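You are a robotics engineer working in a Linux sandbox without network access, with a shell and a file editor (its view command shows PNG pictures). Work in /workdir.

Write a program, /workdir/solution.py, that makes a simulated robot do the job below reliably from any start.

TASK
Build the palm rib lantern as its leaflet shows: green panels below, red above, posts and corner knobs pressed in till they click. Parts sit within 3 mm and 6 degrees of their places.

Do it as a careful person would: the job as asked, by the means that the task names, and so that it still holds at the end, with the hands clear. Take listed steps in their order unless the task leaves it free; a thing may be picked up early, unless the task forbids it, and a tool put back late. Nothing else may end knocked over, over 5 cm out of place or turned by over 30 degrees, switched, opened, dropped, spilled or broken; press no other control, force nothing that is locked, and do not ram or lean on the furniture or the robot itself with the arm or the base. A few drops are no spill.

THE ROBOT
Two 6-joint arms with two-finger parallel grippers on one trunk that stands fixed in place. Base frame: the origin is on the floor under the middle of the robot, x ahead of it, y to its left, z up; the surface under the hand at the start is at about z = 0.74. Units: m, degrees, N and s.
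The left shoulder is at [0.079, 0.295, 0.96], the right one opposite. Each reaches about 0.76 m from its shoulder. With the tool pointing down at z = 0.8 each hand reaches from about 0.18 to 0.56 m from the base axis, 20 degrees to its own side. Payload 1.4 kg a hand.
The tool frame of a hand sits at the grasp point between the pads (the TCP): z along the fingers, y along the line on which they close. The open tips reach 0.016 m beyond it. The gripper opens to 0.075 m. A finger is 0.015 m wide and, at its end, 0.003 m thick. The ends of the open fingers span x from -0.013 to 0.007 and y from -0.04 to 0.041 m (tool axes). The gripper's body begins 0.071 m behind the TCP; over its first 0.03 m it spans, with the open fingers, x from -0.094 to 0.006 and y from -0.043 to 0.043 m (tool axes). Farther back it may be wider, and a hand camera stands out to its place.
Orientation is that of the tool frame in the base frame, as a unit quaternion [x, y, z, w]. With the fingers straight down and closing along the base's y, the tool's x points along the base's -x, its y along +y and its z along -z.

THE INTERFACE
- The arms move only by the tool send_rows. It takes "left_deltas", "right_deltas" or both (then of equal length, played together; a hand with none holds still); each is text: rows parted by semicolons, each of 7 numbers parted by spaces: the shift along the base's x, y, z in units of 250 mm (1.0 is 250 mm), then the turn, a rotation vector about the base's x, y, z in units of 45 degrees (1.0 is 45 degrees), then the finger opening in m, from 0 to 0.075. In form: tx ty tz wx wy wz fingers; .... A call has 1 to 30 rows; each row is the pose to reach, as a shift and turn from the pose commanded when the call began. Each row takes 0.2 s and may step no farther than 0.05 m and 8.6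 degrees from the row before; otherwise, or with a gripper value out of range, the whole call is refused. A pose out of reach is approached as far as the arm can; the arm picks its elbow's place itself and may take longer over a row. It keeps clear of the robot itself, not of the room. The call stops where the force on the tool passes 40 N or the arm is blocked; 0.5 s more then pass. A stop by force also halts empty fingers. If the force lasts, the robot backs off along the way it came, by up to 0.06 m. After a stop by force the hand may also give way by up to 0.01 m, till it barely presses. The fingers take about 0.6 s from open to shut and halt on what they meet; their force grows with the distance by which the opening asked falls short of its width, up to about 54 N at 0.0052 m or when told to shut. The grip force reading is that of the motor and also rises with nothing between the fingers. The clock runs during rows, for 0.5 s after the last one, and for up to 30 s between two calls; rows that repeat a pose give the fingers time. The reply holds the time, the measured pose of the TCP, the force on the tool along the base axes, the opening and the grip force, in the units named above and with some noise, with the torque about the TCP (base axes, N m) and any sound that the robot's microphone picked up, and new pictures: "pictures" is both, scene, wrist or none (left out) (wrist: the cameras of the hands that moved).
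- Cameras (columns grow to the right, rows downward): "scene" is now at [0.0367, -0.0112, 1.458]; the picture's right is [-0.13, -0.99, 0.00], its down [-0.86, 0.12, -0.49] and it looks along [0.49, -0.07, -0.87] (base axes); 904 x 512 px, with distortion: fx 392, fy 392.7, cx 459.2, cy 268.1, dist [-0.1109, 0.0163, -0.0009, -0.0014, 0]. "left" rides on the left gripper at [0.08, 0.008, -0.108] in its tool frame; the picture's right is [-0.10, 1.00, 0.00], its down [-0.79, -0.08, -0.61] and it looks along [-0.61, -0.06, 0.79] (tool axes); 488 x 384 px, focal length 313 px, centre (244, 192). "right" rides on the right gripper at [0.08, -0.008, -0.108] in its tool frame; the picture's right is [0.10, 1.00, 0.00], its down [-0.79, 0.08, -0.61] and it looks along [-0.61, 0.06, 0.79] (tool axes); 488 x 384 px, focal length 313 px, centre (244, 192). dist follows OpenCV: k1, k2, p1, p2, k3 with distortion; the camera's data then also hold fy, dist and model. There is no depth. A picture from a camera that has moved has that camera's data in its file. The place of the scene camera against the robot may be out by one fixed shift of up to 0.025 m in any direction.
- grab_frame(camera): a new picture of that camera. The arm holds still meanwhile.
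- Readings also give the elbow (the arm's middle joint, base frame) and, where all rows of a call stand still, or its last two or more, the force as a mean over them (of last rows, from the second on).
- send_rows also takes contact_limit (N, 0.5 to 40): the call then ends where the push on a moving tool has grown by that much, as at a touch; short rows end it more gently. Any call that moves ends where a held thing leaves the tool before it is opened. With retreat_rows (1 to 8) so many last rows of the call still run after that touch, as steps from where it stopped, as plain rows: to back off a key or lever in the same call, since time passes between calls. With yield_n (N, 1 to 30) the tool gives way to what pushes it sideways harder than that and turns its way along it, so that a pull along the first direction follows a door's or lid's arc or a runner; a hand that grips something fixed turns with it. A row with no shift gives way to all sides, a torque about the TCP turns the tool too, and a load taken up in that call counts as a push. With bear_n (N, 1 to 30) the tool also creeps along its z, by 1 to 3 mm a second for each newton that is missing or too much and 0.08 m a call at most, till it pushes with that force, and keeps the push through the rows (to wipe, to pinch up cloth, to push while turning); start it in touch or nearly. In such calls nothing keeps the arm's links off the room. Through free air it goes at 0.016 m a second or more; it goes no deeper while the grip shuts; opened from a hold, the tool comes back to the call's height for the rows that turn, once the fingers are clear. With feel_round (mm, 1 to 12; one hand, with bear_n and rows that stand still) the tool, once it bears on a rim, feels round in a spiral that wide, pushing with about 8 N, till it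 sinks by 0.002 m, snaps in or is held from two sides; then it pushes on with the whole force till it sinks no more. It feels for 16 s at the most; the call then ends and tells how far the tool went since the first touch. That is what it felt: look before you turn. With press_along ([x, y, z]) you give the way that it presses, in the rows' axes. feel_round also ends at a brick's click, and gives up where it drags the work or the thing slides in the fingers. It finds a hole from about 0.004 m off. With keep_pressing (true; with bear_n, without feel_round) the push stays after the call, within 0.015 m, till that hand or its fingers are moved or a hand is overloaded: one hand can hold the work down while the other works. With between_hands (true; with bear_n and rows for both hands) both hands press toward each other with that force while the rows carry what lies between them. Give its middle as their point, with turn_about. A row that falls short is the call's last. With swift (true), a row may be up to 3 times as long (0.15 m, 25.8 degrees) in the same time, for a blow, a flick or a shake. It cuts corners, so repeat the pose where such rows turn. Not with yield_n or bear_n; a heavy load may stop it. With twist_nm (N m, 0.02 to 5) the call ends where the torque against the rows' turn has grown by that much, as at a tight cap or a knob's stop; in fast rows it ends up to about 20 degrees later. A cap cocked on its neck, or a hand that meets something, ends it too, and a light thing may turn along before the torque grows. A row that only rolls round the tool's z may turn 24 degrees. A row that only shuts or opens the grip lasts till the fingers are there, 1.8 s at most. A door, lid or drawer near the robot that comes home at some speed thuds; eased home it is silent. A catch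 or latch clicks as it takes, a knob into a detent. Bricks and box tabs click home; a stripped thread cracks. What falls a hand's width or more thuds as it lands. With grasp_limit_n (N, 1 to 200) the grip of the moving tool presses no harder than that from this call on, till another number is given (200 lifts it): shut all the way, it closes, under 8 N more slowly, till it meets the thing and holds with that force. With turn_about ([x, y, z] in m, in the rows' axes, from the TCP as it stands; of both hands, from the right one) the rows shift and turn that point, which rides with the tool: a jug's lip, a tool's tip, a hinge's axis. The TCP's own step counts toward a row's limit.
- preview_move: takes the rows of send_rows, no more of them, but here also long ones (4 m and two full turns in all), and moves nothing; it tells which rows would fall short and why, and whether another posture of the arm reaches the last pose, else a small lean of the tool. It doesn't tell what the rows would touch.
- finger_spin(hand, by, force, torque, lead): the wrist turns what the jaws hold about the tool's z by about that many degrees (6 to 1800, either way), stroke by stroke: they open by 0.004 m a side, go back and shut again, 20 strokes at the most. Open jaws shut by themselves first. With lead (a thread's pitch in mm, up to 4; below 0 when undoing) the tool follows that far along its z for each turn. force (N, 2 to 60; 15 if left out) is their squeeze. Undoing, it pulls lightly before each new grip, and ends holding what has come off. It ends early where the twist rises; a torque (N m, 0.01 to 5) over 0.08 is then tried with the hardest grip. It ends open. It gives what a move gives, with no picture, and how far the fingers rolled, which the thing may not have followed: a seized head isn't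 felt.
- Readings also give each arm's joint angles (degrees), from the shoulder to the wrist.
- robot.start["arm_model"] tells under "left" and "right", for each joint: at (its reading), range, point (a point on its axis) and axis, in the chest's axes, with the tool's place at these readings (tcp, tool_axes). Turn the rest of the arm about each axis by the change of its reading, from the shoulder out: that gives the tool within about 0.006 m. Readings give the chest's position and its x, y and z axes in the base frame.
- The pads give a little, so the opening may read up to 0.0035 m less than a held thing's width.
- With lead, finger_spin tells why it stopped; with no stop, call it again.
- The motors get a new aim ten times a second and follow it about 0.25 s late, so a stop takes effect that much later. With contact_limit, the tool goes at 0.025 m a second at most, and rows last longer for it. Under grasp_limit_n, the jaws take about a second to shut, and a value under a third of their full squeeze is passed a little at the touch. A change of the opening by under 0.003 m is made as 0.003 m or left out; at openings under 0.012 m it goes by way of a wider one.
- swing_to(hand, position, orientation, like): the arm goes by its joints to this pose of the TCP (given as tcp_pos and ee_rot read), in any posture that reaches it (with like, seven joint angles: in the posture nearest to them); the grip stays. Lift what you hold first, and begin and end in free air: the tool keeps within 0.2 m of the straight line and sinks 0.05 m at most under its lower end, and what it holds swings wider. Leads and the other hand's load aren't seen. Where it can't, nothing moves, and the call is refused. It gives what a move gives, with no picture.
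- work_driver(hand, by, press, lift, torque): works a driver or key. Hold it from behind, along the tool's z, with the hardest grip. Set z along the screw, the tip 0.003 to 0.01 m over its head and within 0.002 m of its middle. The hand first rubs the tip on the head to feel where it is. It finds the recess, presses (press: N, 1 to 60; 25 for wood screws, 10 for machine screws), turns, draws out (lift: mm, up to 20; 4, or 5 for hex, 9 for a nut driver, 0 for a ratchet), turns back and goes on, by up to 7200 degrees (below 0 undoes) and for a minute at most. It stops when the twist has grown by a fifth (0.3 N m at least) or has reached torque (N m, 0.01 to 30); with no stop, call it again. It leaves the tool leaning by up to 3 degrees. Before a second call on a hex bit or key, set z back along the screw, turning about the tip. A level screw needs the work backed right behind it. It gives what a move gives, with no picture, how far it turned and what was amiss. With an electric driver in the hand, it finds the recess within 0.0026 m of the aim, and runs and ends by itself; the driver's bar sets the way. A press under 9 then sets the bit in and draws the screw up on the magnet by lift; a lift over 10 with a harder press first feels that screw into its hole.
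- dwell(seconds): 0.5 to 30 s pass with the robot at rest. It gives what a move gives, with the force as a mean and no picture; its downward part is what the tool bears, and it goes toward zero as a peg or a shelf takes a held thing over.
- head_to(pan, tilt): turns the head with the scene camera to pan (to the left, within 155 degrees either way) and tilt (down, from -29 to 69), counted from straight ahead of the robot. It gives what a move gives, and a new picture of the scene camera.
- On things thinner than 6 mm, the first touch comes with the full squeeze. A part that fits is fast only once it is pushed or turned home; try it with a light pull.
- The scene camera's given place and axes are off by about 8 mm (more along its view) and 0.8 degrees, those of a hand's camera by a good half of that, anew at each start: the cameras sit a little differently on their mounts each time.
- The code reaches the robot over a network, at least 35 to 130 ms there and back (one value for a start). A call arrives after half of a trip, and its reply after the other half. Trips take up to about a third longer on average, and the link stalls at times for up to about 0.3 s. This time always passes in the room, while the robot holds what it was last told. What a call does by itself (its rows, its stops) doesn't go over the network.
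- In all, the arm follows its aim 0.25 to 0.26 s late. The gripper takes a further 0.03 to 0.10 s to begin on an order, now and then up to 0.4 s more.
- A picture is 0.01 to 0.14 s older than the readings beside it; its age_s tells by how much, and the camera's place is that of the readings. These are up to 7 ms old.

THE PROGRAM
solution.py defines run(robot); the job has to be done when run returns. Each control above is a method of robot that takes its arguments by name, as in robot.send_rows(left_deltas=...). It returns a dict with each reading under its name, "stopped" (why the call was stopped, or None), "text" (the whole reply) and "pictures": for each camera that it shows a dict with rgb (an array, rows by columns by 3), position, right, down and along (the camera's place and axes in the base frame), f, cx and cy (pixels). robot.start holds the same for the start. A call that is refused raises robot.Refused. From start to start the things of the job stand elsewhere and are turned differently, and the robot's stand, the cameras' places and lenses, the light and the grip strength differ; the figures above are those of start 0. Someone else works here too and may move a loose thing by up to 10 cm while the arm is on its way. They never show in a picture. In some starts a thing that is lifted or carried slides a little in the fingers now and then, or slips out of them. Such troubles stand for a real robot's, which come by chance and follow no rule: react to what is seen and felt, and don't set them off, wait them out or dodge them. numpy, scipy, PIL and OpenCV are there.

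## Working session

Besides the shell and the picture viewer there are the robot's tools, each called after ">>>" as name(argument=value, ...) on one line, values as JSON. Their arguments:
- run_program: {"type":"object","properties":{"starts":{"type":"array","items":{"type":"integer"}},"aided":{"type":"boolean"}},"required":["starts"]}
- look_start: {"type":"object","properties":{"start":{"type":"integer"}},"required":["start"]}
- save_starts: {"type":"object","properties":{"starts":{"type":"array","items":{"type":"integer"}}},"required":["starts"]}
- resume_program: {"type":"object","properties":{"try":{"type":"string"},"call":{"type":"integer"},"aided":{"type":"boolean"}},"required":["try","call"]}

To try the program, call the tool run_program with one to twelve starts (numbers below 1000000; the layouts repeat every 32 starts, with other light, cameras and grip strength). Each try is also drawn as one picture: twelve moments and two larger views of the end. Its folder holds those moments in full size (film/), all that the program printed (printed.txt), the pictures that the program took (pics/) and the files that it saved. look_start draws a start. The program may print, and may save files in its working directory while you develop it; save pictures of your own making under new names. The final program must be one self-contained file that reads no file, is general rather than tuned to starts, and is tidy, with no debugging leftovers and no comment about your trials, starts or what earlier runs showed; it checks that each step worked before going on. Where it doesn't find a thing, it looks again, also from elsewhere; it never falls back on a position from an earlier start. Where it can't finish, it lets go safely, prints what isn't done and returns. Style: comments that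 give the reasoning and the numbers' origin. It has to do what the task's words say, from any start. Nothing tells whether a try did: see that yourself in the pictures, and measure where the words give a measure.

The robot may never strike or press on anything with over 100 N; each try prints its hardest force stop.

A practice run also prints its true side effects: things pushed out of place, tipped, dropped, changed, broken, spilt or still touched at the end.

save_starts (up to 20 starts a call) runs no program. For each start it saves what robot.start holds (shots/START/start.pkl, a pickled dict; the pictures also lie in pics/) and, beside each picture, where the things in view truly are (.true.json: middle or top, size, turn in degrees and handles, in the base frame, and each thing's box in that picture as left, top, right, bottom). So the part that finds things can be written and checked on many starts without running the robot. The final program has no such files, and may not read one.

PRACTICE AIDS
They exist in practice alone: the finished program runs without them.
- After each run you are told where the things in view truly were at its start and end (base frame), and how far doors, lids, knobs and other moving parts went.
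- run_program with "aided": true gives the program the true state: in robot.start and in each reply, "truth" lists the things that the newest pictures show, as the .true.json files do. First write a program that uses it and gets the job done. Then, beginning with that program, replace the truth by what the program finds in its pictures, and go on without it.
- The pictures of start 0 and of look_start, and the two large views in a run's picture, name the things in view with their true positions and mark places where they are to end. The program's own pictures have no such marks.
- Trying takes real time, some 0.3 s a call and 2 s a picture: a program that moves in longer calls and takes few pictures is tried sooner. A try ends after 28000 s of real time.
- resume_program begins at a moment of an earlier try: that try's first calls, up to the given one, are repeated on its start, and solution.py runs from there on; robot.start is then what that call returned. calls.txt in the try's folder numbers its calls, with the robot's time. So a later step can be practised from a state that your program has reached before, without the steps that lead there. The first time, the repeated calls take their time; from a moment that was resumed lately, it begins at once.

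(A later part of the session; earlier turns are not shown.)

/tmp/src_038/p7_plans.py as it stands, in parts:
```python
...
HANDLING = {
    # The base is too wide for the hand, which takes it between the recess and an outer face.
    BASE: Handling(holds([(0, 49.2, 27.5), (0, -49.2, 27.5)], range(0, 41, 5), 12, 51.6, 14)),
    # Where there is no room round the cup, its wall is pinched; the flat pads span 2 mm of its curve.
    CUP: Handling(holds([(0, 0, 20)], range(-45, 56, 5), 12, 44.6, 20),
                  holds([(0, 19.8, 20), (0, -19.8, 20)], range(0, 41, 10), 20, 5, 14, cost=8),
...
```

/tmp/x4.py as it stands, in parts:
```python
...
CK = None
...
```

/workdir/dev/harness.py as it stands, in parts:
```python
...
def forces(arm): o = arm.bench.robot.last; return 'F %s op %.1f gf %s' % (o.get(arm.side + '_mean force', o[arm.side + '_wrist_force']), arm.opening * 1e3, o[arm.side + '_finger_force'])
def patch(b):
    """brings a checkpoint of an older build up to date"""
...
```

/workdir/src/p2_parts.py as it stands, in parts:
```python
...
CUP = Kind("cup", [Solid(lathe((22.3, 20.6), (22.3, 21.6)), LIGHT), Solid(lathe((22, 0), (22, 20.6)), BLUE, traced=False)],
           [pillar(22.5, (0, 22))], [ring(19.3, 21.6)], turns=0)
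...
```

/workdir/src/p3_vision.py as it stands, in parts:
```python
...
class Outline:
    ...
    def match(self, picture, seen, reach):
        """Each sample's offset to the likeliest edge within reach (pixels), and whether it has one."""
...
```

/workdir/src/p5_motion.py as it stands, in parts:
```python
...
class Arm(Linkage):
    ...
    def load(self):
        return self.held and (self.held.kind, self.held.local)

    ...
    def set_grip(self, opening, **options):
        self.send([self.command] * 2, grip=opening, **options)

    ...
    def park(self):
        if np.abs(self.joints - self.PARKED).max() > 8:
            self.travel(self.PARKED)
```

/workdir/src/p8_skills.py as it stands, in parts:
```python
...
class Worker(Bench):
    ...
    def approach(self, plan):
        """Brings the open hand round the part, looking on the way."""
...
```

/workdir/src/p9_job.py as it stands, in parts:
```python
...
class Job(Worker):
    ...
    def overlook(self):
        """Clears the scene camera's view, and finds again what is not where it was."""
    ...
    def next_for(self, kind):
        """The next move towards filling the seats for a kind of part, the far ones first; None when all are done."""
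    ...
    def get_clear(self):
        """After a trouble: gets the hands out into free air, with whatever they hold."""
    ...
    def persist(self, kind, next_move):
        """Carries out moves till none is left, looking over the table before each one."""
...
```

```bash
cd /workdir; cat src/p9*.py
```

```text
# ------------------------------------------------------------------------------------- the job

def leaflet_seats(base):
    """The lantern's seats in the order of the leaflet's steps."""
    corners = shift(*(CORNERS * POST_AT * MM).T)
    walls = turn("z", [0, 90, 180, 270]) @ shift(y=POST_AT * MM)
    middle = [np.eye(4)]
    foot = BASE_TOP - TENON
    shoulder, peg = foot + POST_SHOULDER, foot + POST_LENGTH
    deck = shoulder + FRAME_TOP
    # Kind, places, height of its underside when home, and height at which it first meets something.
    steps = [(CUP, middle, RECESS_FLOOR, BASE_TOP), (CANDLE, middle, RECESS_FLOOR + CUP_FLOOR, RECESS_FLOOR + 22),
             (POST, corners, foot, BASE_TOP), (PANELS[GREEN], walls, BASE_TOP, peg),
             (PANELS[RED], walls, BASE_TOP + PANEL_HEIGHT, peg), (FRAME, middle, shoulder, peg),
             (KNOB, corners, deck, peg), (ROOF, middle, deck - ROOF_PLUG, deck)]
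    return [Seat(kind, base, shift(z=home * MM) @ place, (first - home) * MM, clicks=kind in (POST, KNOB))
            for kind, places, home, first in steps for place in places]


class Job(Worker):
    """Makes room, slides the base to where both hands reach all over it, and follows the leaflet."""

    def __init__(self, robot):
        super().__init__(robot)
        self.seats += leaflet_seats(self.base)
        self.steps = list(dict.fromkeys(seat.kind for seat in self.seats))
        self.fetched = []  # parts that have been put down nearer by
        self.searched = 0  # how often each place has been searched in vain

    def loose(self):
        return [part for part in self.parts if part.parent is None and part not in self.lost]

    def spare(self, kind):
        return [part for part in self.of_kind(kind) if part.parent is not self.base or part in self.lost]

    def overlook(self):
        """Clears the scene camera's view, and finds again what is not where it was."""
        self.park()
        self.overview = self.take_picture(self.head)
        for part in self.loose():
            # Nothing is learnt from this coarse view, whose errors would be the same each time.
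            share = self.observe(part, self.overview, self.head, enough=2)
            evidence = self.evidence(part, self.overview, self.head)
            if evidence is not None and evidence < (0.7 if share is not None and share < 0.5 else 0):
                self.lose(part)
        self.search_picture(self.overview, self.head)
        if not self.lost and not any(arm.held for arm in self.arms):
            self.fence(self.overview)

    def peer(self, marks, **options):
        """Brings a free hand's camera to where it sees the marks, and returns it; None if it cannot."""
        arm = self.arms[int(marks[:, 1].mean() < 0)]
        arm = arm.other if arm.held else arm
        if not arm.other.held:
            arm.other.park()
        view = self.best_view(arm, marks, **options)
        if view is None:
            return None
        arm.travel(view, grip=0.075)
        return arm.camera

    def inspect(self, parts):
        """Looks closely at parts that seem out of reach, as the scene camera places them to 5 mm only."""
        for part in parts:
            top = part.kind.cloud[part.kind.cloud[:, 2] > 0.6 * part.kind.cloud[:, 2].max()]
            camera = not isinstance(part.parent, Arm) and self.peer(carry(part.pose, top[::1 + len(top) // 20]))
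            if camera:
                (part.parent or part).let_slide(3 * MM, 1)
                self.expect([camera], part.parent, part)
                if not self.plain_to_see(part):
                    self.lose(part)

    def hunt(self, part):
        """Searches with the hands' cameras, first where the scene camera cannot see."""
        places = np.array(box(np.arange(0.2, 0.8, 0.08), np.arange(-0.6, 0.5, 0.08), [TABLE]))
        patches = places[:, None] + np.array(box(*[np.linspace(-0.04, 0.04, 5)] * 2, [0.01]))
        before_wall = self.wall.kind.gaps(self.wall.pose, patches.reshape(-1, 3)).reshape(len(places), -1) > 0
        hidden = (before_wall & ~self.bare(patches)).mean(1)
        last = part.pose[:3, 3] if part.pose[2, 3] else [0.4, 0, 0]  # a part that was never seen is at the origin
        nearness = length((places - last)[:, :2]) / (1 if part.pose[2, 3] else 3)
        chosen = np.argsort(nearness / 0.1 - 2 * np.minimum(hidden, 0.5) + 3 * self.searched)[:16]
        self.searched = self.searched + np.isin(np.arange(len(places)), chosen)
        for index in chosen:
            camera = self.peer(patches[index, ::2])
            if camera:
                self.look([camera])
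                self.search_picture(*self.shots[0], places[index, :2, None] + [-0.16, 0.16])
            if part not in self.lost:
                self.searched = 0
                return
        self.lose(part, dropped=True)
        raise Trouble(f"the {part.kind.name} is nowhere to be seen")

    def examine(self, part):
        """Finds a fallen part anew from above: seen from one of its ends, it could lie either way round."""
        marks = carry(part.pose, part.kind.cloud[::1 + len(part.kind.cloud) // 20])
        camera = part.parent is None and self.peer(marks, elevation=80)
        if camera:
            self.lose(part)
            self.look([camera])
            self.search_picture(*self.shots[0], marks.mean(0)[:2, None] + [-0.12, 0.12])
            if part in self.lost:
                raise Trouble(f"the {part.kind.name} does not lie where it seemed to")
        self.dropped.remove(part)

    # ---- making room

    def crowding(self, spot, part, pose):
        """Whether a part at this pose is in the way of the base's slide to the spot, or of the hands there."""
        cloud = carry(pose, part.kind.cloud) * [1, 1, 0] + (TABLE + 0.01) * Z
        way = between(self.base.pose, spot, np.linspace(0, 1, 12))
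        slide = min(BASE.gaps(step, cloud).min() for step in way[1:])
        return slide < 0.012 or (part.kind in HANDLING and BASE.gaps(spot, cloud.mean(0)[None])[0] < 0.05)

    def work_spot(self):
        """Where the lantern is best built.  The hands reach least far at its top; both reach all of it
        when it stands about 0.34 m out, midway between the shoulders and square to them."""
        quarter = turn("z", 90 * np.round(yaw_of(self.base.pose) / 90))
        places = np.array(box(np.arange(0.31, 0.42, 0.01), np.arange(-0.09, 0.091, 0.015), [TABLE]))
        others = [part for part in self.loose() if part is not self.base]
        racks = self.of_kind(POST_RACK, PANEL_RACK)

        def trouble(index, _):
            spot = shift(*places[index]) @ quarter
            if not self.bare(carry(spot, np.array(box(*[np.linspace(-0.08, 0.08, 7)] * 2, [0]))), self.things).all():
                return np.inf, None
            blockers = [part for part in others if self.crowding(spot, part, part.pose)]
            room = min(rack.kind.gaps(rack.pose, carry(spot, BASE.cloud)).min() for rack in racks)
            if set(blockers) & set(racks):
                return np.inf, None
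            return len(blockers) + (max(0.05 - room, 0) / 0.02) ** 2, spot

        spot = cheapest(length((places[:, :2] - [0.34, 0]) / [0.035, 0.04]) ** 2, trouble)[2]
        if spot is None:
            raise Trouble("there is no room to build the lantern")
        return spot

    def open_places(self, part, rest, spot):
        """Seats on bare table near the part, with room round them and clear of the lantern's spot.

        rest is how the part is to stand or lie, given at the origin.
        """
        places = np.array(box(np.arange(0.26, 0.54, 0.02), np.arange(-0.56, 0.56, 0.02), [TABLE]))
        reach = length(carry(rest, part.kind.cloud)[:, :2]).max()
        around = np.vstack([ring(radius, 0, sides=16) for radius in (reach / 2, reach + 0.012)])
        places = places[self.bare(places[:, None] + around, [part]).all(1)]
        probes = (places[:, None] + around + 0.01 * Z).reshape(-1, 3)
        room = np.min([other.kind.gaps(other.pose, probes).reshape(-1, len(around)).min(1)
                       for other in self.things if other is not part and len(other.kind.blocks)], 0)
        places = places[(room > max(0.013, 0.043 - reach)) & (length(places - spot[:3, 3]) > reach + 0.14)]
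        seats = []
        for place in places[np.argsort(length(places - part.pose[:3, 3]) + np.abs(places[:, 0] - 0.38))]:
            pose = shift(*place) @ rest
            if (len(seats) < 8 and all(length((pose - seat.pose)[:3, 3]) > 0.05 for seat in seats)
                    and not self.crowding(spot, part, pose)):
                seats.append(Seat(part.kind, None, pose))
        return seats

    def plan_aside(self, part, spot, limit=np.inf):
        """A plan to stand a part in its rack, or on the table clear of the lantern's spot."""
        if part.kind in RACKED:
            seats = self.free_seats(part.kind, False)
        else:
            seats = self.open_places(part, turn("z", yaw_of(part.pose)), spot)
        return choose(self.arms, part, seats, limit) if seats else None

    def plan_lying(self, part):
        """A plan to lay a fallen part down elsewhere, so that it can be stood up from there."""
        lies, spot = part.local, self.base.pose
        if not choose(self.arms, part, [Seat(part.kind, None, lies)]):
            return None
        for yaw in (180, 135, -135, 90, -90, 45, -45):
            for seat in self.open_places(part, turn("z", yaw) @ LYING[part.kind], spot)[:4]:
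                part.local = seat.local
                onward = self.plan_aside(part, spot, limit=12)
                part.local = lies
                plan = onward and choose(self.arms, part, [seat])
                if plan:
                    return plan
        return None

    def shut_in(self, part, spot):
        """Whether a lantern at the spot would keep the hands from the part."""
        if length(part.pose[:3, 3] - spot[:3, 3]) > 0.25:
            return False
        things = self.things
        self.things = things + [SimpleNamespace(kind=LANTERN, pose=spot)]
        plan = choose(self.arms, part, [Seat(part.kind, None, part.pose)])
        self.things = things
        return plan is None

    def next_for_base(self, spot):
        """The next move towards having the base at the spot, or None when it is there."""
        off = twist_of(inverse(spot) @ self.base.pose)
        if length(off[:2]) < 0.015 and abs(np.degrees(off[5])) < 8:
            return None
        blockers = [part for part in self.loose() if part is not self.base and part.kind in HANDLING
                    and self.crowding(spot, part, part.pose)]
        for plan in (self.plan_aside(part, spot) for part in blockers):
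            if plan:
                return plan
        if blockers:
            self.inspect(blockers)
            raise Trouble(f"the {blockers[0].kind.name} cannot be put out of the base's way")
        for part in self.loose():
            plan = part is not self.base and part.kind in HANDLING and self.shut_in(part, spot) and self.plan_aside(part, spot)
            if plan:
                return plan
        plan = choose(self.arms, self.base, [Seat(BASE, None, spot)], turning=False)
        if not plan:
            self.inspect([self.base])
            raise Trouble("the base cannot be reached")
        return plan

    # ---- building

    def next_for(self, kind):
        """The next move towards filling the seats for a kind of part, the far ones first; None when all are done."""
        held = [arm.held for arm in self.arms if arm.held]
        for part, presses in self.unclicked.items():
            if part.parent is self.base and part not in self.lost and presses < 3 and not held:
                plan = choose(self.arms, part, [Seat(part.kind, self.base, part.local, 0.015, clicks=True)], turning=False)
                if plan:
                    return plan
        seats = self.free_seats(kind, True)
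        if not seats:
            return None
        parts = held or [part for part in self.spare(kind) if part not in self.lost]
        for part in parts if kind in PICKING_UP else []:
            # Only one that was picked up flat is held less than 50 mm from its foot.
            flat = inverse(part.local)[2, 3] < 0.05 if held else tilt_of(part.pose) > 45
            plan = flat and choose(self.arms, part, [Seat(kind, None, part.pose)], turning=False, ways=PICKING_UP)
            if plan:
                return plan
        for seat in sorted(seats, key=lambda seat: -seat.pose[0, 3]):
            best = None
            for part in sorted(parts, key=lambda part: length(part.pose[:3, 3] - seat.pose[:3, 3])):
                best = choose(self.arms, part, [seat], best.cost - 0.3 if best else np.inf) or best
            if best and (best.cost < 5 or best.part.parent or best.part in self.fetched):
                return best
        # Where no one grip suits both ends, the part is put down nearer by and taken afresh.
        for part in parts:
            lying = part.parent is None and tilt_of(part.pose) > 45
            plan = self.fetched.count(part) < 3 and (self.plan_aside(part, self.base.pose) or lying and self.plan_lying(part))
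            if plan:
                self.fetched.append(part)
                return plan
        if best:
            return best
        self.inspect(parts)
        raise Trouble(f"no {kind.name} can be reached")

    def get_clear(self):
        """After a trouble: gets the hands out into free air, with whatever they hold."""
        for arm in self.arms:
            if arm.gaps(arm.joints, load=arm.load())[0] > (0.05 if self.lost else 0.015):
                continue
            if arm.held:
                self.lift(arm)
            else:
                arm.set_grip(min(arm.opening + 0.008, 0.075))
                way_out = backed(arm.pose, [0.04, 0.03, 0.02, 0.01, 0])
                arm.glide(way_out[np.argmax(arm.room(arm.joints_at(way_out)) > 0)], step=0.008)

    def persist(self, kind, next_move):
        """Carries out moves till none is left, looking over the table before each one."""
        failures, troubled = 0, False
        while True:
            try:
                if troubled:
                    troubled = False
                    self.get_clear()
                self.overlook()
                for part in self.lost[:]:
                    # A large thing that is not known could be run into.  A knob can wait till it is needed,
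                    # as those that are missed stand behind the racks' contents.
                    if part in self.lost and (part.kind is not KNOB or kind is KNOB and set(self.spare(kind)) <= set(self.lost)):
                        self.hunt(part)
                for part in self.dropped - set(self.lost):
                    self.examine(part)
                plan = next_move()
                if plan is None:
                    return
                self.carry_out(plan)
                if plan.seat.parent is self.base:
                    failures = 0
            except (Trouble, self.robot.Refused) as trouble:
                failures, troubled = failures + 1, True
                print(f"Trouble: {trouble}.")
                if failures > 5:
                    raise Trouble(f"no headway with the {kind.name}") from trouble

    def prepare(self):
        self.survey()
        for arm in self.arms[::-1]:
            self.calibrate(arm)
        self.overlook()

    def place_base(self):
        spot = self.work_spot()
        self.persist(BASE, lambda: self.next_for_base(spot))

    def build(self):
        for kind in self.steps:
            self.persist(kind, functools.partial(self.next_for, kind))

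    def put_back(self):
        """Puts what is still held into its rack or on the table."""
        for arm in self.arms:
            plan = arm.held and self.plan_aside(arm.held, self.base.pose)
            if plan:
                self.carry_out(plan)

    def let_go(self):
        """Lets go of what could not be put back, as low as it will go."""
        for arm in self.arms:
            if arm.held:
                poses = raised(arm.pose, -np.arange(0, 0.3, 0.004))
                joints = arm.joints_at(poses)
                free = (arm.room(joints) > 0) & (arm.gaps(np.nan_to_num(joints), load=arm.load()) > 0)
                arm.glide(poses[max(np.argmin(free) - 1, 0)], step=0.006)
                arm.held.hand_over(None)
                arm.held = None
                arm.set_grip(arm.held_width + 0.015)

    def finish(self):
        """Leaves the hands empty and clear of the work, and tells what is not done."""
        for step in (self.get_clear, self.put_back, self.let_go, self.get_clear, self.park):
            try:
                step()
            except (Trouble, self.robot.Refused) as trouble:
                print(f"Trouble: {trouble}.")
        self.faults += [f"a {part.kind.name} has not clicked" for part in self.unclicked]
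        for kind in self.steps:
            missing = len(self.free_seats(kind, True))
            if missing:
                self.faults.append(f"{missing} x {kind.name} not put in")
        print("Not done: " + "; ".join(self.faults) + "." if self.faults else "The lantern is built.")


def run(robot):
    job = Job(robot)
    try:
        job.prepare()
        job.place_base()
        job.build()
    except (Trouble, robot.Refused) as trouble:
        print(f"Giving up: {trouble}.")
    job.finish()
```

```bash
cd /workdir; ls runs/040_start74 | head -30; cat runs/040_start74/printed.txt | head -50; grep -n "" runs/040_start74/dev.txt | sed -n 1,120p | cut -c1-200
```

```text
calls.txt
ck_0036_step.pkl
ck_0038_step.pkl
ck_0040_look.pkl
ck_0042_look.pkl
ck_0044_look.pkl
ck_0049_step.pkl
ck_0053_look.pkl
ck_0055_look.pkl
ck_0057_look.pkl
ck_0064_look.pkl
ck_0070_look.pkl
ck_0071_step.pkl
ck_0075_look.pkl
ck_0077_look.pkl
ck_0079_look.pkl
ck_0084_look.pkl
ck_0090_look.pkl
ck_0091_step.pkl
ck_0094_look.pkl
ck_0096_look.pkl
ck_0098_look.pkl
ck_0107_look.pkl
ck_0108_step.pkl
ck_0110_step.pkl
ck_0112_look.pkl
ck_0114_look.pkl
ck_0116_look.pkl
ck_0120_step.pkl
ck_0124_look.pkl
1:  cal #7 right base [1.]
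2:  cal #9 right post rack [1.]
3:  cal #11 right top frame [1.]
4:  cal #14 right base [1.]
5:  cal #16 right post rack [1.]
6:  cal #18 right top frame [1.]
7:  cal #20 right base [0.97]
8:  cal #24 left base [1.]
9:  cal #26 left base [0.98]
10:  cal #28 left panel rack [0.93]
11:  cal #30 left base [0.99]
12:  cal #32 left panel rack [0.92]
13:  cal #34 left base [0.99]
14:  cal #36 left panel rack [0.97]
15:  lost: ['knob']
16:base [477.1 178.1 739.9] yaw -0.6 tilt 0.1; panel rack [395.4 404.  740.1] yaw 0.1 tilt 0.1; post rack [ 485.8 -111.6  740. ] yaw 0.1 tilt 0.0; top frame [ 314.5 -230.6  740. ] yaw -9.3 tilt 0.0; r
17:  lost: ['knob']
18:== #39 t=117 real=158 wait=75 cpu=23 roof right cost 0.1 pitch 10 drop 0 from 386,12 to 380,-480
19:  look #41 right | roof [0.9] [-1.1  0.6  0.7  0.2  0.  -0. ]
20:  look #43 right | roof [0.94] [-0.4  0.3  0.4  0.2  0.  -0. ]
21:  look #45 right | roof [0.94] [ 0.1  0.4  0.2  0.2 -0.  -0.1]
22:   #49 send_rows {'stopped': 'stopped in row 5 (right hand): the held thing left the tool; the commanded pose is now the measured one'}
23:Trouble: the fingers stand 0 mm apart, so do not hold the roof.
24:  lost: ['knob']
25:== #52 t=147 real=180 wait=95 cpu=25 roof right cost 0.0 pitch 10 drop 0 from 383,13 to 380,-480
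26:  look #54 right | roof [0.84] [-1.1  0.7  0.6  0.2  0.1  0. ]
27:  look #56 right | roof [0.93] [-0.3  0.1  0.2  0.1  0.  -0. ]
28:  look #58 right | roof [0.93] [ 0.2 -0.1  0.2  0.1  0.1  0. ]
29:  look #65 right | roof [0.95] [-0.   0.1  0.5  0.2  0.1 -0.2]
30:     lower #67 to 0.0 push 1.5 circle 0 -> [-0.19 -3.58  0.7  -0.56 -0.01  0.07] F [-2.1, 1.0, 1.6] op 20.4 gf 57.6
31:  look #71 right | roof [0.94] [0.  0.6 1.1 0.2 0.  0.1]
32:   done, off seat [-0.65 -2.55  0.03 -0.    0.    0.1 ]
33:  lost: ['knob']
34:== #73 t=197 real=218 wait=130 cpu=27 knob left cost 0.0 pitch 10 drop 0 from 325,167 to 300,180
35:  look #76 left | knob [1.0] [ 0.1 -0.   0.2 -0.2 -0.1 -0.1]
36:  look #78 left | knob [1.0] [ 0.6 -0.5  0.1 -0.2 -0.1 -0. ]
37:  look #80 left | knob [1.0] [ 0.5 -0.3  0.1 -0.2 -0.   0. ]
38:  look #85 left | knob [1.0] [-0.1  0.1  0.3  0.1  0.2 -0. ]
39:     lower #87 to 0.0 push 1.5 circle 0 -> [-1.61  1.72  0.35  0.47  0.4   0.24] F [3.0, -1.9, 1.2] op 19.9 gf 57.9
40:  look #91 left | knob [1.0] [-0.1  0.4 -0.1 -0.   0.   0. ]
41:   done, off seat [-1.25  1.17 -0.01 -0.    0.   -0.01]
42:  lost: ['knob']
43:== #93 t=233 real=247 wait=158 cpu=29 base left cost 0.2 pitch 10 drop 0 from 477,178 to 330,30
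44:  look #95 left | base [1.0] [ 0.2 -0.5  0.3 -0.1 -0.1 -0.1]
45:  look #97 left | base [1.0] [ 0.6 -0.5  0.3 -0.1 -0.1 -0. ]
46:  look #99 left | base [1.0] [ 0.5 -0.3  0.2 -0.1 -0.1  0. ]
47:     lower #104 to 0.0 push 1.5 circle 0 -> [ 3.66  5.7  -2.5   1.7  -1.06  0.41] F [0.7, -0.4, 0.5] op 50.6 gf 58.5
48:  look #108 left | base [0.99] [ 1.9  0.6  0.5 -0.2 -0.   0.5]
49:   done, off seat [ 4.99  6.4   0.05 -0.01  0.01  0.44]
50:  lost: ['knob']
51:  lost: ['knob']
52:== #111 t=277 real=280 wait=189 cpu=31 cup left cost 0.7 pitch 10 drop 0 from 253,409 to 334,36
53:  look #113 left | cup [1.0] [ 0.3 -0.9 -0.1 -0.  -0.1  0. ]
54:  look #115 left | cup [0.89] [ 0.4  0.2  0.1  0.  -0.2 -0.1]
55:  look #117 left | cup [0.91] [ 0.4  0.  -0.1 -0.  -0.1 -0.2]
56:   #120 send_rows {'stopped': 'stopped in row 16 (left hand): the held thing left the tool; the commanded pose is now the measured one'}
57:Trouble: the fingers stand 23 mm apart, so do not hold the cup.
58:  lost: ['knob', 'cup']
59:  look #125 left
60:  look #127 left
61:  look #129 left
62:  look #132 left
63:  look #134 left
64:  look #137 left
65:  look #139 left
66:  look #141 left
67:  look #144 left
68:  look #146 left
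69:  look #148 left
70:  look #150 left
71:  look #152 left
72:  look #155 left
73:Trouble: the cup is nowhere to be seen.
74:  lost: ['knob', 'cup']
75:  look #161 left
76:  look #163 left
77:  look #165 left
78:  look #167 left
79:  look #169 left
80:  look #171 left
81:  look #173 left
82:  look #175 left
83:  look #178 left
84:  look #180 left
85:  look #182 left
86:  look #184 left
87:  look #187 left
88:  look #191 right
89:  look #194 left
90:== #194 t=495 real=437 wait=316 cpu=58 cup left cost 4.3 pitch 40 drop 3 from 583,85 to 334,36
91:  look #196 left | cup [0.29, 0.33, 0.25, 0.31] False
92:Trouble: the cup is not where it was.
93:  lost: ['knob', 'cup']
94:  look #202 left
95:  look #204 left
96:  look #208 right
97:  look #213 left
98:  look #215 left
99:  look #217 left
100:  look #219 left
101:  look #221 left
102:  look #225 right
103:== #225 t=585 real=501 wait=366 cpu=72 cup left cost 2.8 pitch 35 drop 3 from 572,84 to 334,36
104:  look #228 left | cup [0.08, 0.3, 0.06, 0.3] False
105:Trouble: the cup is not where it was.
106:  lost: ['cup', 'knob']
107:  look #235 left
108:  look #240 right
109:  look #245 left
110:  look #247 left
111:  look #249 left
112:  look #251 left
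113:  look #253 left
114:  look #256 right
115:  look #259 left
116:  look #261 left
117:  look #265 right
118:  look #269 left
119:  look #273 left
120:Trouble: the cup is nowhere to be seen.
```

```bash
cd /workdir; cat dev/harness.py; cat dev/sum.sh; cat dev/ck.sh; cat dev/tr.py; cat dev/ov.py
```

```text
# ---- dev harness: call log, checkpoints, overlays
import pickle, os, time, sys
_G = globals()
def _names():
    d = {k: v for k, v in _G.items() if isinstance(v, (type, Kind))}
    d.update({f'PANELS{k}': v for k, v in PANELS.items()}); d.update({f'FINGERS{k}': v for k, v in FINGERS.items()})
    return d
class _P(pickle.Pickler):
    def persistent_id(s, o):
        if isinstance(o, (type, Kind)): return s.ids.get(id(o))
        if isinstance(o, Spy): return 'robot'
        if isinstance(o, Picture): return 'none'
class _U(pickle.Unpickler):
    def persistent_load(s, k): return s.robot if k == 'robot' else None if k == 'none' else _names()[k]
class Spy:
    def __init__(s, robot, n=0): s.r = robot; s.start = robot.start; s.Refused = robot.Refused; s.n = n; s.truth = {}; s.t0 = time.time(); s.t = 0; s.wait = 0
    def __getattr__(s, name):
        def f(**kw):
            w0 = time.time(); o = getattr(s.r, name)(**kw); s.wait += time.time() - w0; s.n += 1; s.t = o.get('t', s.t); s.last = o
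            with open('log.pkl', 'ab') as fh: pickle.dump((s.n, name, kw, {k: ({c: {a: b for a, b in d.items() if a != 'rgb'} for c, d in v.items()} if k == 'pictures' and v else v) for k, v in o.items()}), fh)
            if 'truth' in o and o.get('pictures'): s.truth = o['truth']
            extra = {k: v for k, v in o.items() if not k.startswith(('left_', 'right_', 'chest', 'head', 'left j', 'right j')) and k not in ('t', 'text', 'pictures', 'truth', 'stops so far') and not k.startswith('stopped in') and v}
            if extra: print('   #%d %s %s' % (s.n, name, extra))
            return o
        return f
def save(bench, tag):
    with open(f'ck_{bench.robot.n:04d}_{tag}.pkl', 'wb') as f:
        p = _P(f); p.ids = {id(v): k for k, v in _names().items()}; p.dump(bench)
def load(path, robot):
    with open(path, 'rb') as f:
        u = _U(f); u.robot = Spy(robot, int(os.path.basename(path).split('_')[1])); return u.load()
_look = Bench.look
_obs = World.observe; _sh = {}
def _spy_obs(self, thing, *a, **k):
    r = _obs(self, thing, *a, **k); _sh.setdefault(thing, []).append(r if r is None else round(float(r), 2)); return r
World.observe = _spy_obs
VERBOSE = True
def _spy_look(self, cameras, *wanted):
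    camera = cameras[0]
    before = {t: inverse(camera.pose) @ t.pose for t in self.things}
    self.asked = (cameras, wanted); save(self, 'look'); _sh.clear(); n0 = self.robot.n
    r = _look(self, cameras, *wanted); n = self.robot.n
    if OVERLAYS:
        for k, (pic, c) in enumerate(self.shots): cv2.imwrite(f'ov_{n0 + 1 + k:04d}.jpg', overlay(self, pic, c, s=2 if c.arm else 1), [1, 85])
    if VERBOSE: print('  look #%d' % (n0 + 1), *[c.arm.side if c.arm else 'scene' for c in cameras], *['| %s %s %s' % (t.kind.name, _sh.get(t), np.array2string(mmdeg(twist_of(inverse(before[t]) @ inverse(camera.pose) @ t.pose)), precision=1) if s else s) for t, s in dict(zip(wanted, r)).items() if t in before and t.kind.name != 'finger'])
    return r
OVERLAYS = False
Bench.look = _spy_look
_fit = Bench.fit_shots
def _spy_fit(self, thing, **k):
    r = _fit(self, thing, **k)
    if k.get('enough') == 0.85 and 'doubt' not in k: print('  cal #%d %s %s %s' % (self.robot.n, self.shots[0][1].arm.side, thing.kind.name, r))
    return r
Bench.fit_shots = _spy_fit
def where(t): return '%s %s yaw %.1f tilt %.1f' % (t.kind.name, (t.pose[:3, 3] * 1e3).round(1), yaw_of(t.pose), tilt_of(t.pose))
def forces(arm): o = arm.bench.robot.last; return 'F %s op %.1f gf %s' % (o.get(arm.side + '_mean force', o[arm.side + '_wrist_force']), arm.opening * 1e3, o[arm.side + '_finger_force'])
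def patch(b):
    """brings a checkpoint of an older build up to date"""
    if not hasattr(b, 'seats'):
        b.seats = leaflet_seats(b.base); b.steps = list(dict.fromkeys(s.kind for s in b.seats))
        for r in b.of_kind(PANEL_RACK): b.seats += [Seat(k, r, s, SLOT_DEPTH) for s in PANEL_SLOTS for k in PANELS.values()]
        for r in b.of_kind(POST_RACK): b.seats += [Seat(POST, r, s, SLOT_DEPTH) for s in POST_SLOTS]
    for k, v in dict(dropped=set(), unclicked={}, fetched=[], searched=0, faults=[], empty_places=[]).items():
        if not hasattr(b, k) or type(getattr(b, k)) != type(v) and k != 'searched': setattr(b, k, v)
    for a in b.arms: a.stops = getattr(a, 'stops', [])
    if not any(t.kind is DECK_FRONT for t in b.things): Thing(b, DECK_FRONT, np.eye(4), np.zeros(6))
    return b
#!/bin/bash
cd /workdir; date; for d in runs/$1_*; do echo "== $d: $(grep -cE PECK $d/dev.txt) pecks"; grep -E 'Trouble|stopped|hangs|lost:|GAVE|Not done|built|robot.s body|STEP' $d/dev.txt | cut -c1-170 | uniq -c | head -${2:-14}; done
#!/bin/bash
# ck.sh 036_start33 412 [more tails] : builds the whole-job program, resuming at that checkpoint ('-' for none)
cd /workdir
if [ "$1" = "-" ]; then ck=None; shift; else ck="'/workdir/runs/$1/ck_$(printf %04d $2)_step.pkl'"; shift; shift; fi
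sed "s|^CK = .*|CK = $ck|" dev/x4.py > /tmp/x4.py; dev/mk.sh /tmp/x4.py "$@"; grep '^CK' solution.py
# tr.py run word from to : the true places of things so named, whenever they change
exec(open('/workdir/dev/replay.py').read())
log=readlog(sys.argv[1]); seen={}
for n in sorted(log):
    if int(sys.argv[3])<=n<=int(sys.argv[4]):
        for t in log[n][2].get('truth',[]) if log[n][2].get('pictures') else []:
            if sys.argv[2] in t['name']:
                key=tuple(np.round(np.array(t['centre'])/.003).astype(int))
                if key not in seen:
                    seen[key]=1
                    if len(sys.argv)<6 or n>int(sys.argv[5]): print(n,t['name'],(np.array(t['centre'])*1e3).round(),{k:v for k,v in t.items() if k not in('name','centre','box','boxes','handles')})
# ov.py run n... : overlays after redoing the looks that begin at these calls
exec(open('/workdir/dev/replay.py').read())
_obs=World.observe; _sh={}
def _o(self,t,*a,**k):
    r=_obs(self,t,*a,**k); _sh.setdefault(t,[]).append(r if r is None else round(float(r),2)); return r
World.observe=_o
ims=[]; run=sys.argv[1]
for n in sys.argv[2:]:
    if '_' in n: run=n; continue
    b,cams,w=relook(run,int(n)); _sh.clear()
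    try: r=b.look(cams,*w)
    except Exception as e: r=repr(e)
    print(n,r,[(t.kind.name,_sh.get(t)) for t in w])
    ims+=[overlay(b,p,c) for p,c in b.shots]
sheet(ims,2,'/tmp/m.png')
```

```bash
cd /workdir; ls runs/040_start74/pics | sed -n 1,200p | grep png | tr '\n' ' '; python3 dev/tr.py 040_start74 cup 0 400; sed -n 116,124p runs/040_start74/calls.txt | cut -c1-300; ls runs/040_start74/*.png runs/040_start74/film
```

```text
000_left.png 000_right.png 000_scene.png 004_scene.png 005_scene.png 009_right.png 012_right.png 014_right.png 019_right.png 022_right.png 024_right.png 027_right.png 033_left.png 035_left.png 038_left.png 040_left.png 043_left.png 046_left.png 048_left.png 051_scene.png 052_scene.png 055_right.png 057_right.png 059_right.png 068_scene.png 070_right.png 073_right.png 075_right.png 084_right.png 091_right.png 094_scene.png 097_left.png 099_left.png 102_left.png 108_left.png 114_left.png 117_scene.png 119_left.png 121_left.png 123_left.png 134_left.png 136_scene.png 137_scene.png 139_left.png 141_left.png 143_left.png 150_scene.png 152_left.png 154_left.png 157_left.png 160_left.png 162_left.png 166_left.png 168_left.png 170_left.png 174_left.png 176_left.png 178_left.png 180_left.png 183_left.png 186_left.png 190_scene.png 192_left.png 194_left.png 196_left.png 199_left.png 201_left.png 203_left.png 205_left.png 208_left.png 211_left.png 213_left.png 215_left.png 217_left.png 221_left.png 225_right.png 229_left.png 231_left.png 233_left.png 235_scene.png 237_left.png 239_left.png 244_right.png 249_left.png 251_left.png 254_left.png 256_left.png 258_left.png 262_right.png 266_left.png 268_left.png 270_scene.png 273_left.png 278_right.png 284_left.png 286_left.png 288_left.png 290_left.png 292_left.png 296_right.png 3 candle cup [269. 410. 751.]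 {'size': [0.045, 0.045, 0.022], 'yaw': 180.0, 'tilt': 0, 'foot_top_z': [0.74, 0.762]}
123 candle cup [364. 340. 770.] {'size': [0.045, 0.045, 0.022], 'yaw': 153.0, 'tilt': 72, 'foot_top_z': [0.742, 0.798]}
116 285.7 s send_rows
117 285.8 s grab_frame
118 288.3 s send_rows
119 290.2 s send_rows
120 294.7 s send_rows
121 295.5 s swing_to
122 299.1 s send_rows
123 299.2 s grab_frame
124 305.4 s send_rows
runs/040_start74/film.png

runs/040_start74/film:
00_0s.png
01_45s.png
02_109s.png
03_147s.png
04_197s.png
05_250s.png
06_358s.png
07_490s.png
08_597s.png
09_673s.png
10_794s.png
11_888s.png
```

```bash
cd /workdir; python3 -c "
import cv2,numpy as np
a=cv2.imread('runs/040_start74/pics/150_scene.png'); 
b=[cv2.imread('runs/040_start74/pics/%s_left.png'%n) for n in ('143','152','154','157')]
top=cv2.resize(a,(976,553),interpolation=cv2.INTER_CUBIC)
cv2.imwrite('/tmp/m.png',np.vstack([top,np.hstack(b[:2]),np.hstack(b[2:])]))"
```

```text
(no output)
```

View /tmp/m.png

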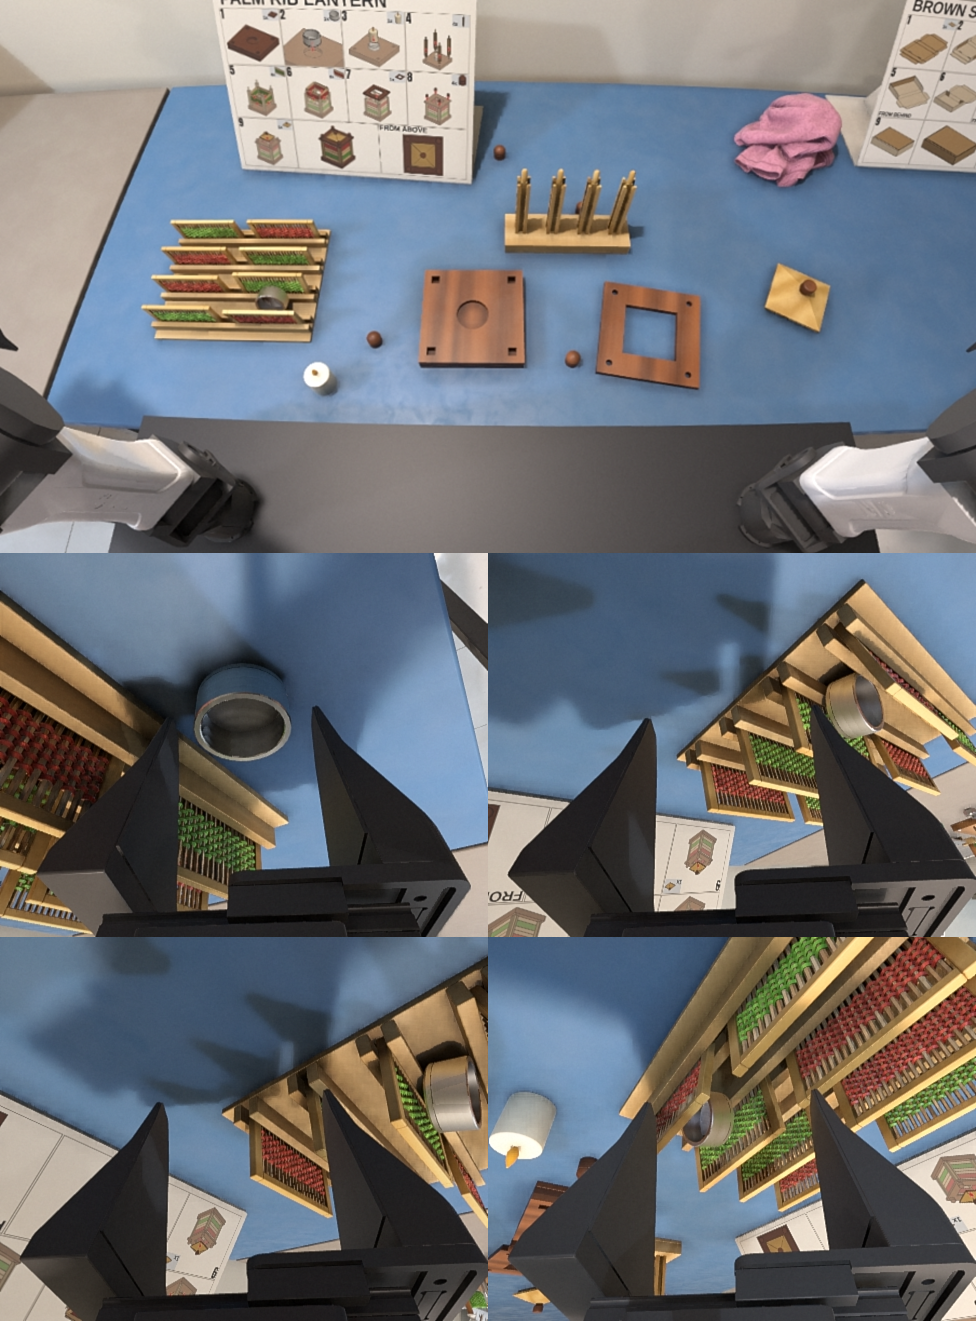

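```bash
cd /workdir; ls runs | sed 's/_start.*//' | sort | uniq -c | tr '\n' ' '; echo; for f in runs/0{2,3,4}*/dev.txt; do grep -H -B8 -A1 "left the tool" $f | grep -E "==|left the tool|Trouble" | sed -e 's/real=.*cpu=[0-9]*//' -e "s/; the commanded.*//" | cut -c1-150; done 2>/dev/null | grep -v "^runs/038" | head -90
```

```text
      1 002       1 004       1 005       2 006       1 007      12 008       4 009       1 010       1 011       1 012       1 013       1 014       1 015       1 016       1 017       1 018       1 019       1 020       1 021       1 022       1 023       1 024       1 025       1 026       1 027       2 028       6 029      12 030       1 031      12 032       1 033       1 034       1 035      12 036       1 037       8 038      12 039      12 040 
runs/029_start15/dev.txt-== #847 t=2482  roof right cost 0.2 pitch 15 drop 0 from 335,-194 to 352,-41
runs/029_start15/dev.txt:   #857 send_rows {'stopped': 'stopped in row 6 (right hand): the held thing left the tool
runs/029_start15/dev.txt:Trouble: the right arm was stopped on its way: stopped in row 6 (right hand): the held thing left the tool
runs/030_start22/dev.txt-== #603 t=1790  top frame right cost 1.0 pitch 5 drop 0 from 387,-296 to 349,0
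runs/030_start22/dev.txt:   #614 send_rows {'stopped': 'stopped in row 4 (right hand): the held thing left the tool
runs/030_start22/dev.txt-Trouble: the fingers stand 0 mm apart, so do not hold the top frame.
runs/030_start24/dev.txt-== #81 t=226  cup left cost 0.1 pitch 10 drop 0 from 290,316 to 350,35
runs/030_start24/dev.txt:   #90 send_rows {'stopped': 'stopped in row 10 (left hand): the held thing left the tool
runs/030_start24/dev.txt-Trouble: the fingers stand 29 mm apart, so do not hold the cup.
runs/032_start5/dev.txt-== #590 t=1830  top frame right cost 1.7 pitch 10 drop 0 from 328,-417 to 342,18
runs/032_start5/dev.txt:   #599 send_rows {'stopped': 'stopped in row 5 (right hand): the held thing left the tool
runs/032_start5/dev.txt-Trouble: the fingers stand 0 mm apart, so do not hold the top frame.
runs/036_start33/dev.txt-== #402 t=1194  green panel left cost 1.7 pitch 20 drop 8 from 527,376 to 289,3
runs/036_start33/dev.txt:   #412 send_rows {'stopped': 'stopped in row 30 (left hand): the held thing left the tool
runs/036_start33/dev.txt-Trouble: the fingers stand 0 mm apart, so do not hold the green panel.
runs/039_start82/dev.txt-== #694 t=2133  roof right cost 0.5 pitch 15 drop 0 from 288,-246 to 334,-14
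runs/039_start82/dev.txt:   #703 send_rows {'stopped': 'stopped in row 6 (right hand): the held thing left the tool
runs/039_start82/dev.txt-Trouble: the fingers stand 0 mm apart, so do not hold the roof.
runs/040_start74/dev.txt-== #39 t=117  roof right cost 0.1 pitch 10 drop 0 from 386,12 to 380,-480
runs/040_start74/dev.txt:   #49 send_rows {'stopped': 'stopped in row 5 (right hand): the held thing left the tool
runs/040_start74/dev.txt-Trouble: the fingers stand 0 mm apart, so do not hold the roof.
runs/040_start74/dev.txt-== #111 t=277  cup left cost 0.7 pitch 10 drop 0 from 253,409 to 334,36
runs/040_start74/dev.txt:   #120 send_rows {'stopped': 'stopped in row 16 (left hand): the held thing left the tool
runs/040_start74/dev.txt-Trouble: the fingers stand 23 mm apart, so do not hold the cup.
runs/040_start87/dev.txt-== #726 t=2133  roof right cost 0.7 pitch 15 drop 0 from 260,-186 to 334,3
runs/040_start87/dev.txt:   #736 send_rows {'stopped': 'stopped in row 8 (right hand): the held thing left the tool
runs/040_start87/dev.txt-Trouble: the fingers stand 0 mm apart, so do not hold the roof.
```

```bash
cd /workdir; cat > /tmp/slides.py <<'E'
import re,glob
import numpy as np
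for d in sorted(glob.glob('runs/03[0269]_*')+glob.glob('runs/040_*')):
    out=[]; cur=None; looks=0
    for l in open(d+'/dev.txt'):
        if l.startswith('=='): cur=l.split('cpu=')[-1]; looks=0; continue
        if 'left the tool' in l: out.append('OUT(%s)'%' '.join(cur.split()[1:3]))
        m=re.match(r'\s+look #(\d+) ([a-z ]+)\| ([a-z ]+) (\[[^\]]*\]) \[([^\]]*)\]',l)
        if m and cur:
            looks+=1
            v=np.array(m[5].split(),float)
            if looks>=4 and looks<=4 and (np.linalg.norm(v[:3])>3.5 or np.linalg.norm(v[3:])>4) and m[3]!='base': out.append('%s#%s %.0fmm %.0fdeg'%(m[3],m[1],np.linalg.norm(v[:3]),np.linalg.norm(v[3:])))
    print(d[5:],'; '.join(out))
E
python3 /tmp/slides.py | cut -c1-250; grep -A12 "#90 send_rows" runs/030_start24/dev.txt | cut -c1-160;  sed -n 86,91p runs/030_start24/calls.txt
```

```text
030_start18 
030_start19 
030_start20 
030_start21 
030_start22 OUT(top frame)
030_start23 
030_start24 OUT(cup left)
030_start25 post#285 4mm 1deg; green panel#425 5mm 5deg
030_start26 
030_start27 
030_start30 
030_start31 
032_start10 cup#125 4mm 2deg
032_start16 
032_start20 
032_start26 
032_start27 
032_start28 
032_start3 
032_start31 
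032_start4 top frame#675 4mm 1deg
032_start5 OUT(top frame)
032_start6 green panel#360 4mm 1deg
032_start8 candle#122 4mm 5deg
036_start12 candle#71 5mm 2deg; red panel#476 5mm 1deg
036_start16 knob#783 3mm 6deg
036_start26 cup#111 2mm 5deg; green panel#345 8mm 0deg
036_start33 OUT(green panel)
036_start39 
036_start4 
036_start41 
036_start42 post#211 5mm 2deg; top frame#598 5mm 1deg
036_start46 
036_start5 top frame#588 5mm 1deg
036_start57 knob#742 1mm 9deg
036_start61 post#135 5mm 1deg
039_start64 
039_start66 
039_start67 knob#750 5mm 7deg
039_start68 post#248 5mm 2deg
039_start69 red panel#552 4mm 2deg
039_start70 
039_start72 candle#123 5mm 9deg
039_start75 
039_start77 
039_start79 
039_start81 
039_start82 post#136 4mm 1deg; OUT(roof right)
040_start65 
040_start71 
040_start73 
040_start74 OUT(roof right); OUT(cup left)
040_start76 red panel#577 7mm 3deg
040_start78 
040_start80 knob#734 5mm 0deg; knob#768 7mm 4deg
040_start83 
040_start84 
040_start85 
040_start86 
040_start87 OUT(roof right)
   #90 send_rows {'stopped': 'stopped in row 10 (left hand): the held thing left the tool; the commanded pose is now the measured one'}
Trouble: the fingers stand 29 mm apart, so do not hold the cup.
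== #95 t=253 real=229 wait=174 cpu=23 cup left cost 0.2 pitch 10 drop 0 from 285,322 to 350,35
  look #97 left | cup [1.0] [-0.2 -0.1  0.2  0.   0.2  0.2]
  look #99 left | cup [0.92] [ 0.   0.5 -0.   0.1  0.1  0.2]
  look #101 left | cup [0.95] [ 0.4  0.3 -0.1  0.1  0.1  0.1]
  look #107 left right | cup [0.86, 0.91] [-0.6  0.2 -2.2 -0.3  0.  -0.1] | base [1.0, 1.0] [ 0.2  0.4 -0.   0.1  0.1  0. ]
  look #110 left right | cup [0.92, 0.76] [ 0.2 -0.1 -0.2 -0.  -0.2 -0.1] | base [1.0, 1.0] [ 0.  -0.4  0.3 -0.   0.1  0.1]
     lower #115 to 3.0 push 0.0 circle 0 -> [-0.18  0.31  3.91 -0.    0.06  0.1 ] F [-0.5, 1.2, -0.2] op 43.3 gf 8.1
     lower #116 to 0.0 push 0.0 circle 0 -> [ 0.26 -0.55  1.39 -0.09  0.06 -0.37] F [-0.6, 0.7, 1.1] op 43.3 gf 8.2
     lower #117 to 0.0 push 2.5 circle 0 -> [ 0.28 -0.27  1.03  0.02  0.17 -0.  ] F [0.7, -1.3, 1.7] op 43.3 gf 8.3
  look #121 left right | base [1.0, 1.0] [-0.1  0.   0.   0.1  0.1  0. ] | cup [0.98, 1.0] [ 0.1 -0.1  0.6 -0.4  0.3 -0.1]
   done, off seat [ 0.15 -0.1   0.56 -0.46  0.21 -0.06]
86 233.7 s send_rows
87 233.7 s grab_frame
88 240.2 s send_rows
89 242.8 s send_rows
90 245.5 s send_rows
91 246.7 s send_rows
```

```bash
cd /workdir; cat dev/x4.py; cat dev/mk.sh; cat dev/x6.py
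```

```text
# ---- whole job with checkpoints before each move
CK = None
VERBOSE = True
sys.stdout = open('dev.txt', 'w', buffering=1)
def tell(p): return '%s %s cost %.1f pitch %d drop %d' % (p.part.kind.name, p.arm.side, p.cost, round(np.degrees(np.arccos(-p.grip[2, 2]))), round(p.drop * 1e3)) + ' from %d,%d' % tuple(p.part.pose[:2, 3] * 1e3) + ' to %d,%d' % tuple(p.seat.pose[:2, 3] * 1e3)
def off_seat(p): return twist_of(inverse(p.seat.pose) @ p.part.pose)
_over = Job.overlook
def _spy_over(self):
    save(self, 'step'); _over(self)
    if self.lost: print('  lost:', [t.kind.name for t in self.lost])
Job.overlook = _spy_over
_carry = Worker.carry_out
def _spy_carry(self, plan):
    print('== #%d t=%.0f real=%.0f wait=%.0f cpu=%.0f' % (self.robot.n, self.robot.t, time.time() - self.robot.t0, self.robot.wait, time.process_time()), tell(plan)); sys.stdout.flush()
    _carry(self, plan)
    print('   done, off seat', mmdeg(off_seat(plan)))
Worker.carry_out = _spy_carry
_lower = Worker.lower
def _spy_lower(self, plan, height, push=0.0, aside=None):
    r = _lower(self, plan, height, push, aside)
    if VERBOSE: print('     lower #%d to %.1f push %.1f %s ->' % (self.robot.n, height * 1e3, push, 'circle 0' if aside is None else 'PECK %s' % (aside * 1e3)), mmdeg(off_seat(plan)), forces(plan.arm))
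    return r
Worker.lower = _spy_lower
def run(robot):
    if CK: job = patch(load(glob.glob(CK)[0], robot)); job.robot = job.robot if isinstance(job.robot, Spy) else None
    else:
        job = Job(Spy(robot)); job.prepare(); print(*[where(t) for t in job.loose()], 'lost', len(job.lost), sep='; ')
    try:
        if not any(t.parent is job.base for t in job.parts): job.place_base()
        job.build(); print("ALL DONE")
    except Trouble as e: print("GAVE UP", e)
    finally: save(job, 'end')
    job.finish()
import glob
#!/bin/bash
# mk.sh [dev tail files]: without arguments builds the final program
cd /workdir; cat src/p*.py > solution.py
if [ $# -gt 0 ]; then cat dev/dbg.py dev/harness.py "$@" >> solution.py; fi
python3 -m py_compile solution.py

# ---- experiment: lets one part of each toppling kind fall on its way, skips one press, gives up with a part in the hand
S = int(os.getcwd().split('start')[-1]); RNG = np.random.default_rng(S)
TO_DROP = {CANDLE: 0, POST: int(RNG.integers(1, 4)), PANELS[GREEN]: 0, KNOB: int(RNG.integers(0, 2))}
_bring = Worker.bring
def _drop_bring(self, plan):
    kind, arm = plan.part.kind, plan.arm
    if kind in TO_DROP:
        TO_DROP[kind] -= 1
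        if TO_DROP[kind] < 0:
            del TO_DROP[kind]
            goal = arm.joints_at(self.over(plan, plan.seat.entry + HANDLING[kind].hover))
            corners = np.array([arm.joints] + arm.route(goal, 0.03))
            for _ in range(30):
                u = RNG.uniform(0.15, 0.7) * (len(corners) - 1); j = corners[int(u)] + u % 1 * (corners[int(u) + 1] - corners[int(u)])
                at = arm.pose_at(j) @ plan.part.local; down = np.array([[*at[:2, 3], TABLE + .01]])
                if min(t.kind.gaps(t.pose, down)[0] for t in self.things if t is not plan.part and len(t.kind.blocks)) > .03: break
            arm.travel(j); print('DROP', where(plan.part))
            part, arm.held = arm.held, None
            arm.set_grip(0.07); arm.set_grip(0); arm.held = part
            print('   truth', [(t['name'], t.get('centre'), t.get('size')) for t in self.robot.grab_frame(camera='scene').get('truth', []) if kind.name.split()[0] in t['name'] and 'rack' not in t['name']])
    return _bring(self, plan)
Worker.bring = _drop_bring
_press = Worker.press; SKIP = {POST: 1, KNOB: 1}
def _skip_press(self, plan, since):
    if SKIP[plan.part.kind]: SKIP[plan.part.kind] = 0; print('SKIPPED PRESS'); return False
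    return _press(self, plan, since)
Worker.press = _skip_press
def run(robot):
    job = Job(Spy(robot)); job.prepare(); job.place_base()
    for kind, n in ((CUP, 1), (CANDLE, 1), (POST, 4), (PANELS[GREEN], 1), (FRAME, 1), (KNOB, 2)):
        total = sum(s.kind is kind and s.parent is job.base for s in job.seats); before = set(job.spare(kind))
        def nxt():
            if kind in (PANELS[GREEN], KNOB) and kind not in TO_DROP:
                down = [t for t in job.spare(kind) if t in job.lost or isinstance(t.parent, Arm) or tilt_of(t.pose) > 45 or t in job.fetched]
                if not down and not job.unclicked: return None
                hide = [t for t in job.spare(kind) if t not in down]; parts = job.parts; job.parts = [t for t in parts if t not in hide]
                try:
                    for t in down:
                        if t in job.lost: job.hunt(t)
                    return job.next_for(kind)
                finally: job.parts = parts
            return job.next_for(kind)
        try: job.persist(kind, nxt); print('STEP OK', kind.name)
        except Trouble as e:
            print('STEP FAILED', kind.name, e); job.get_clear()
            for t in job.lost[:]: job.lost.remove(t); job.parts.remove(t)
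            if any(a.held for a in job.arms): break
    else:
        plan = job.next_for(PANELS[RED] if S % 2 else ROOF) if not S % 2 else job.plan_aside(job.spare(PANELS[RED])[0], job.base.pose)
        plan.arm.other.park(); job.approach(plan); job.seize(plan); job.lift(plan.arm); print('GIVING UP with', plan.part.kind.name)
    save(job, 'end'); job.finish()
```

```bash
cd /workdir; cp -r src /tmp/src_040; cat > /tmp/t1.py <<'E'

def run(robot):
    job = patch(load(CK, robot)); job.overlook()
    plan = job.next_for(CUP); arm = plan.arm
    arm.other.park(); job.approach(plan)
    for n in (12, 25, 40, 200):
        arm.set_grip(0, grasp_limit_n=n); arm.set_grip(0); print('squeeze', n, forces(arm))
    arm.set_grip(plan.opening); arm.set_grip(0, grasp_limit_n=12); print('again 12', forces(arm))
    arm.set_grip(plan.opening)
    HANDLING[CUP].squeeze = 200
    job.get_clear()
    job.persist(CUP, lambda: job.next_for(CUP)); job.park()
E
dev/ck.sh 040_start74 110 /tmp/t1.py
```

```text
CK = '/workdir/runs/040_start74/ck_0110_step.pkl'
```

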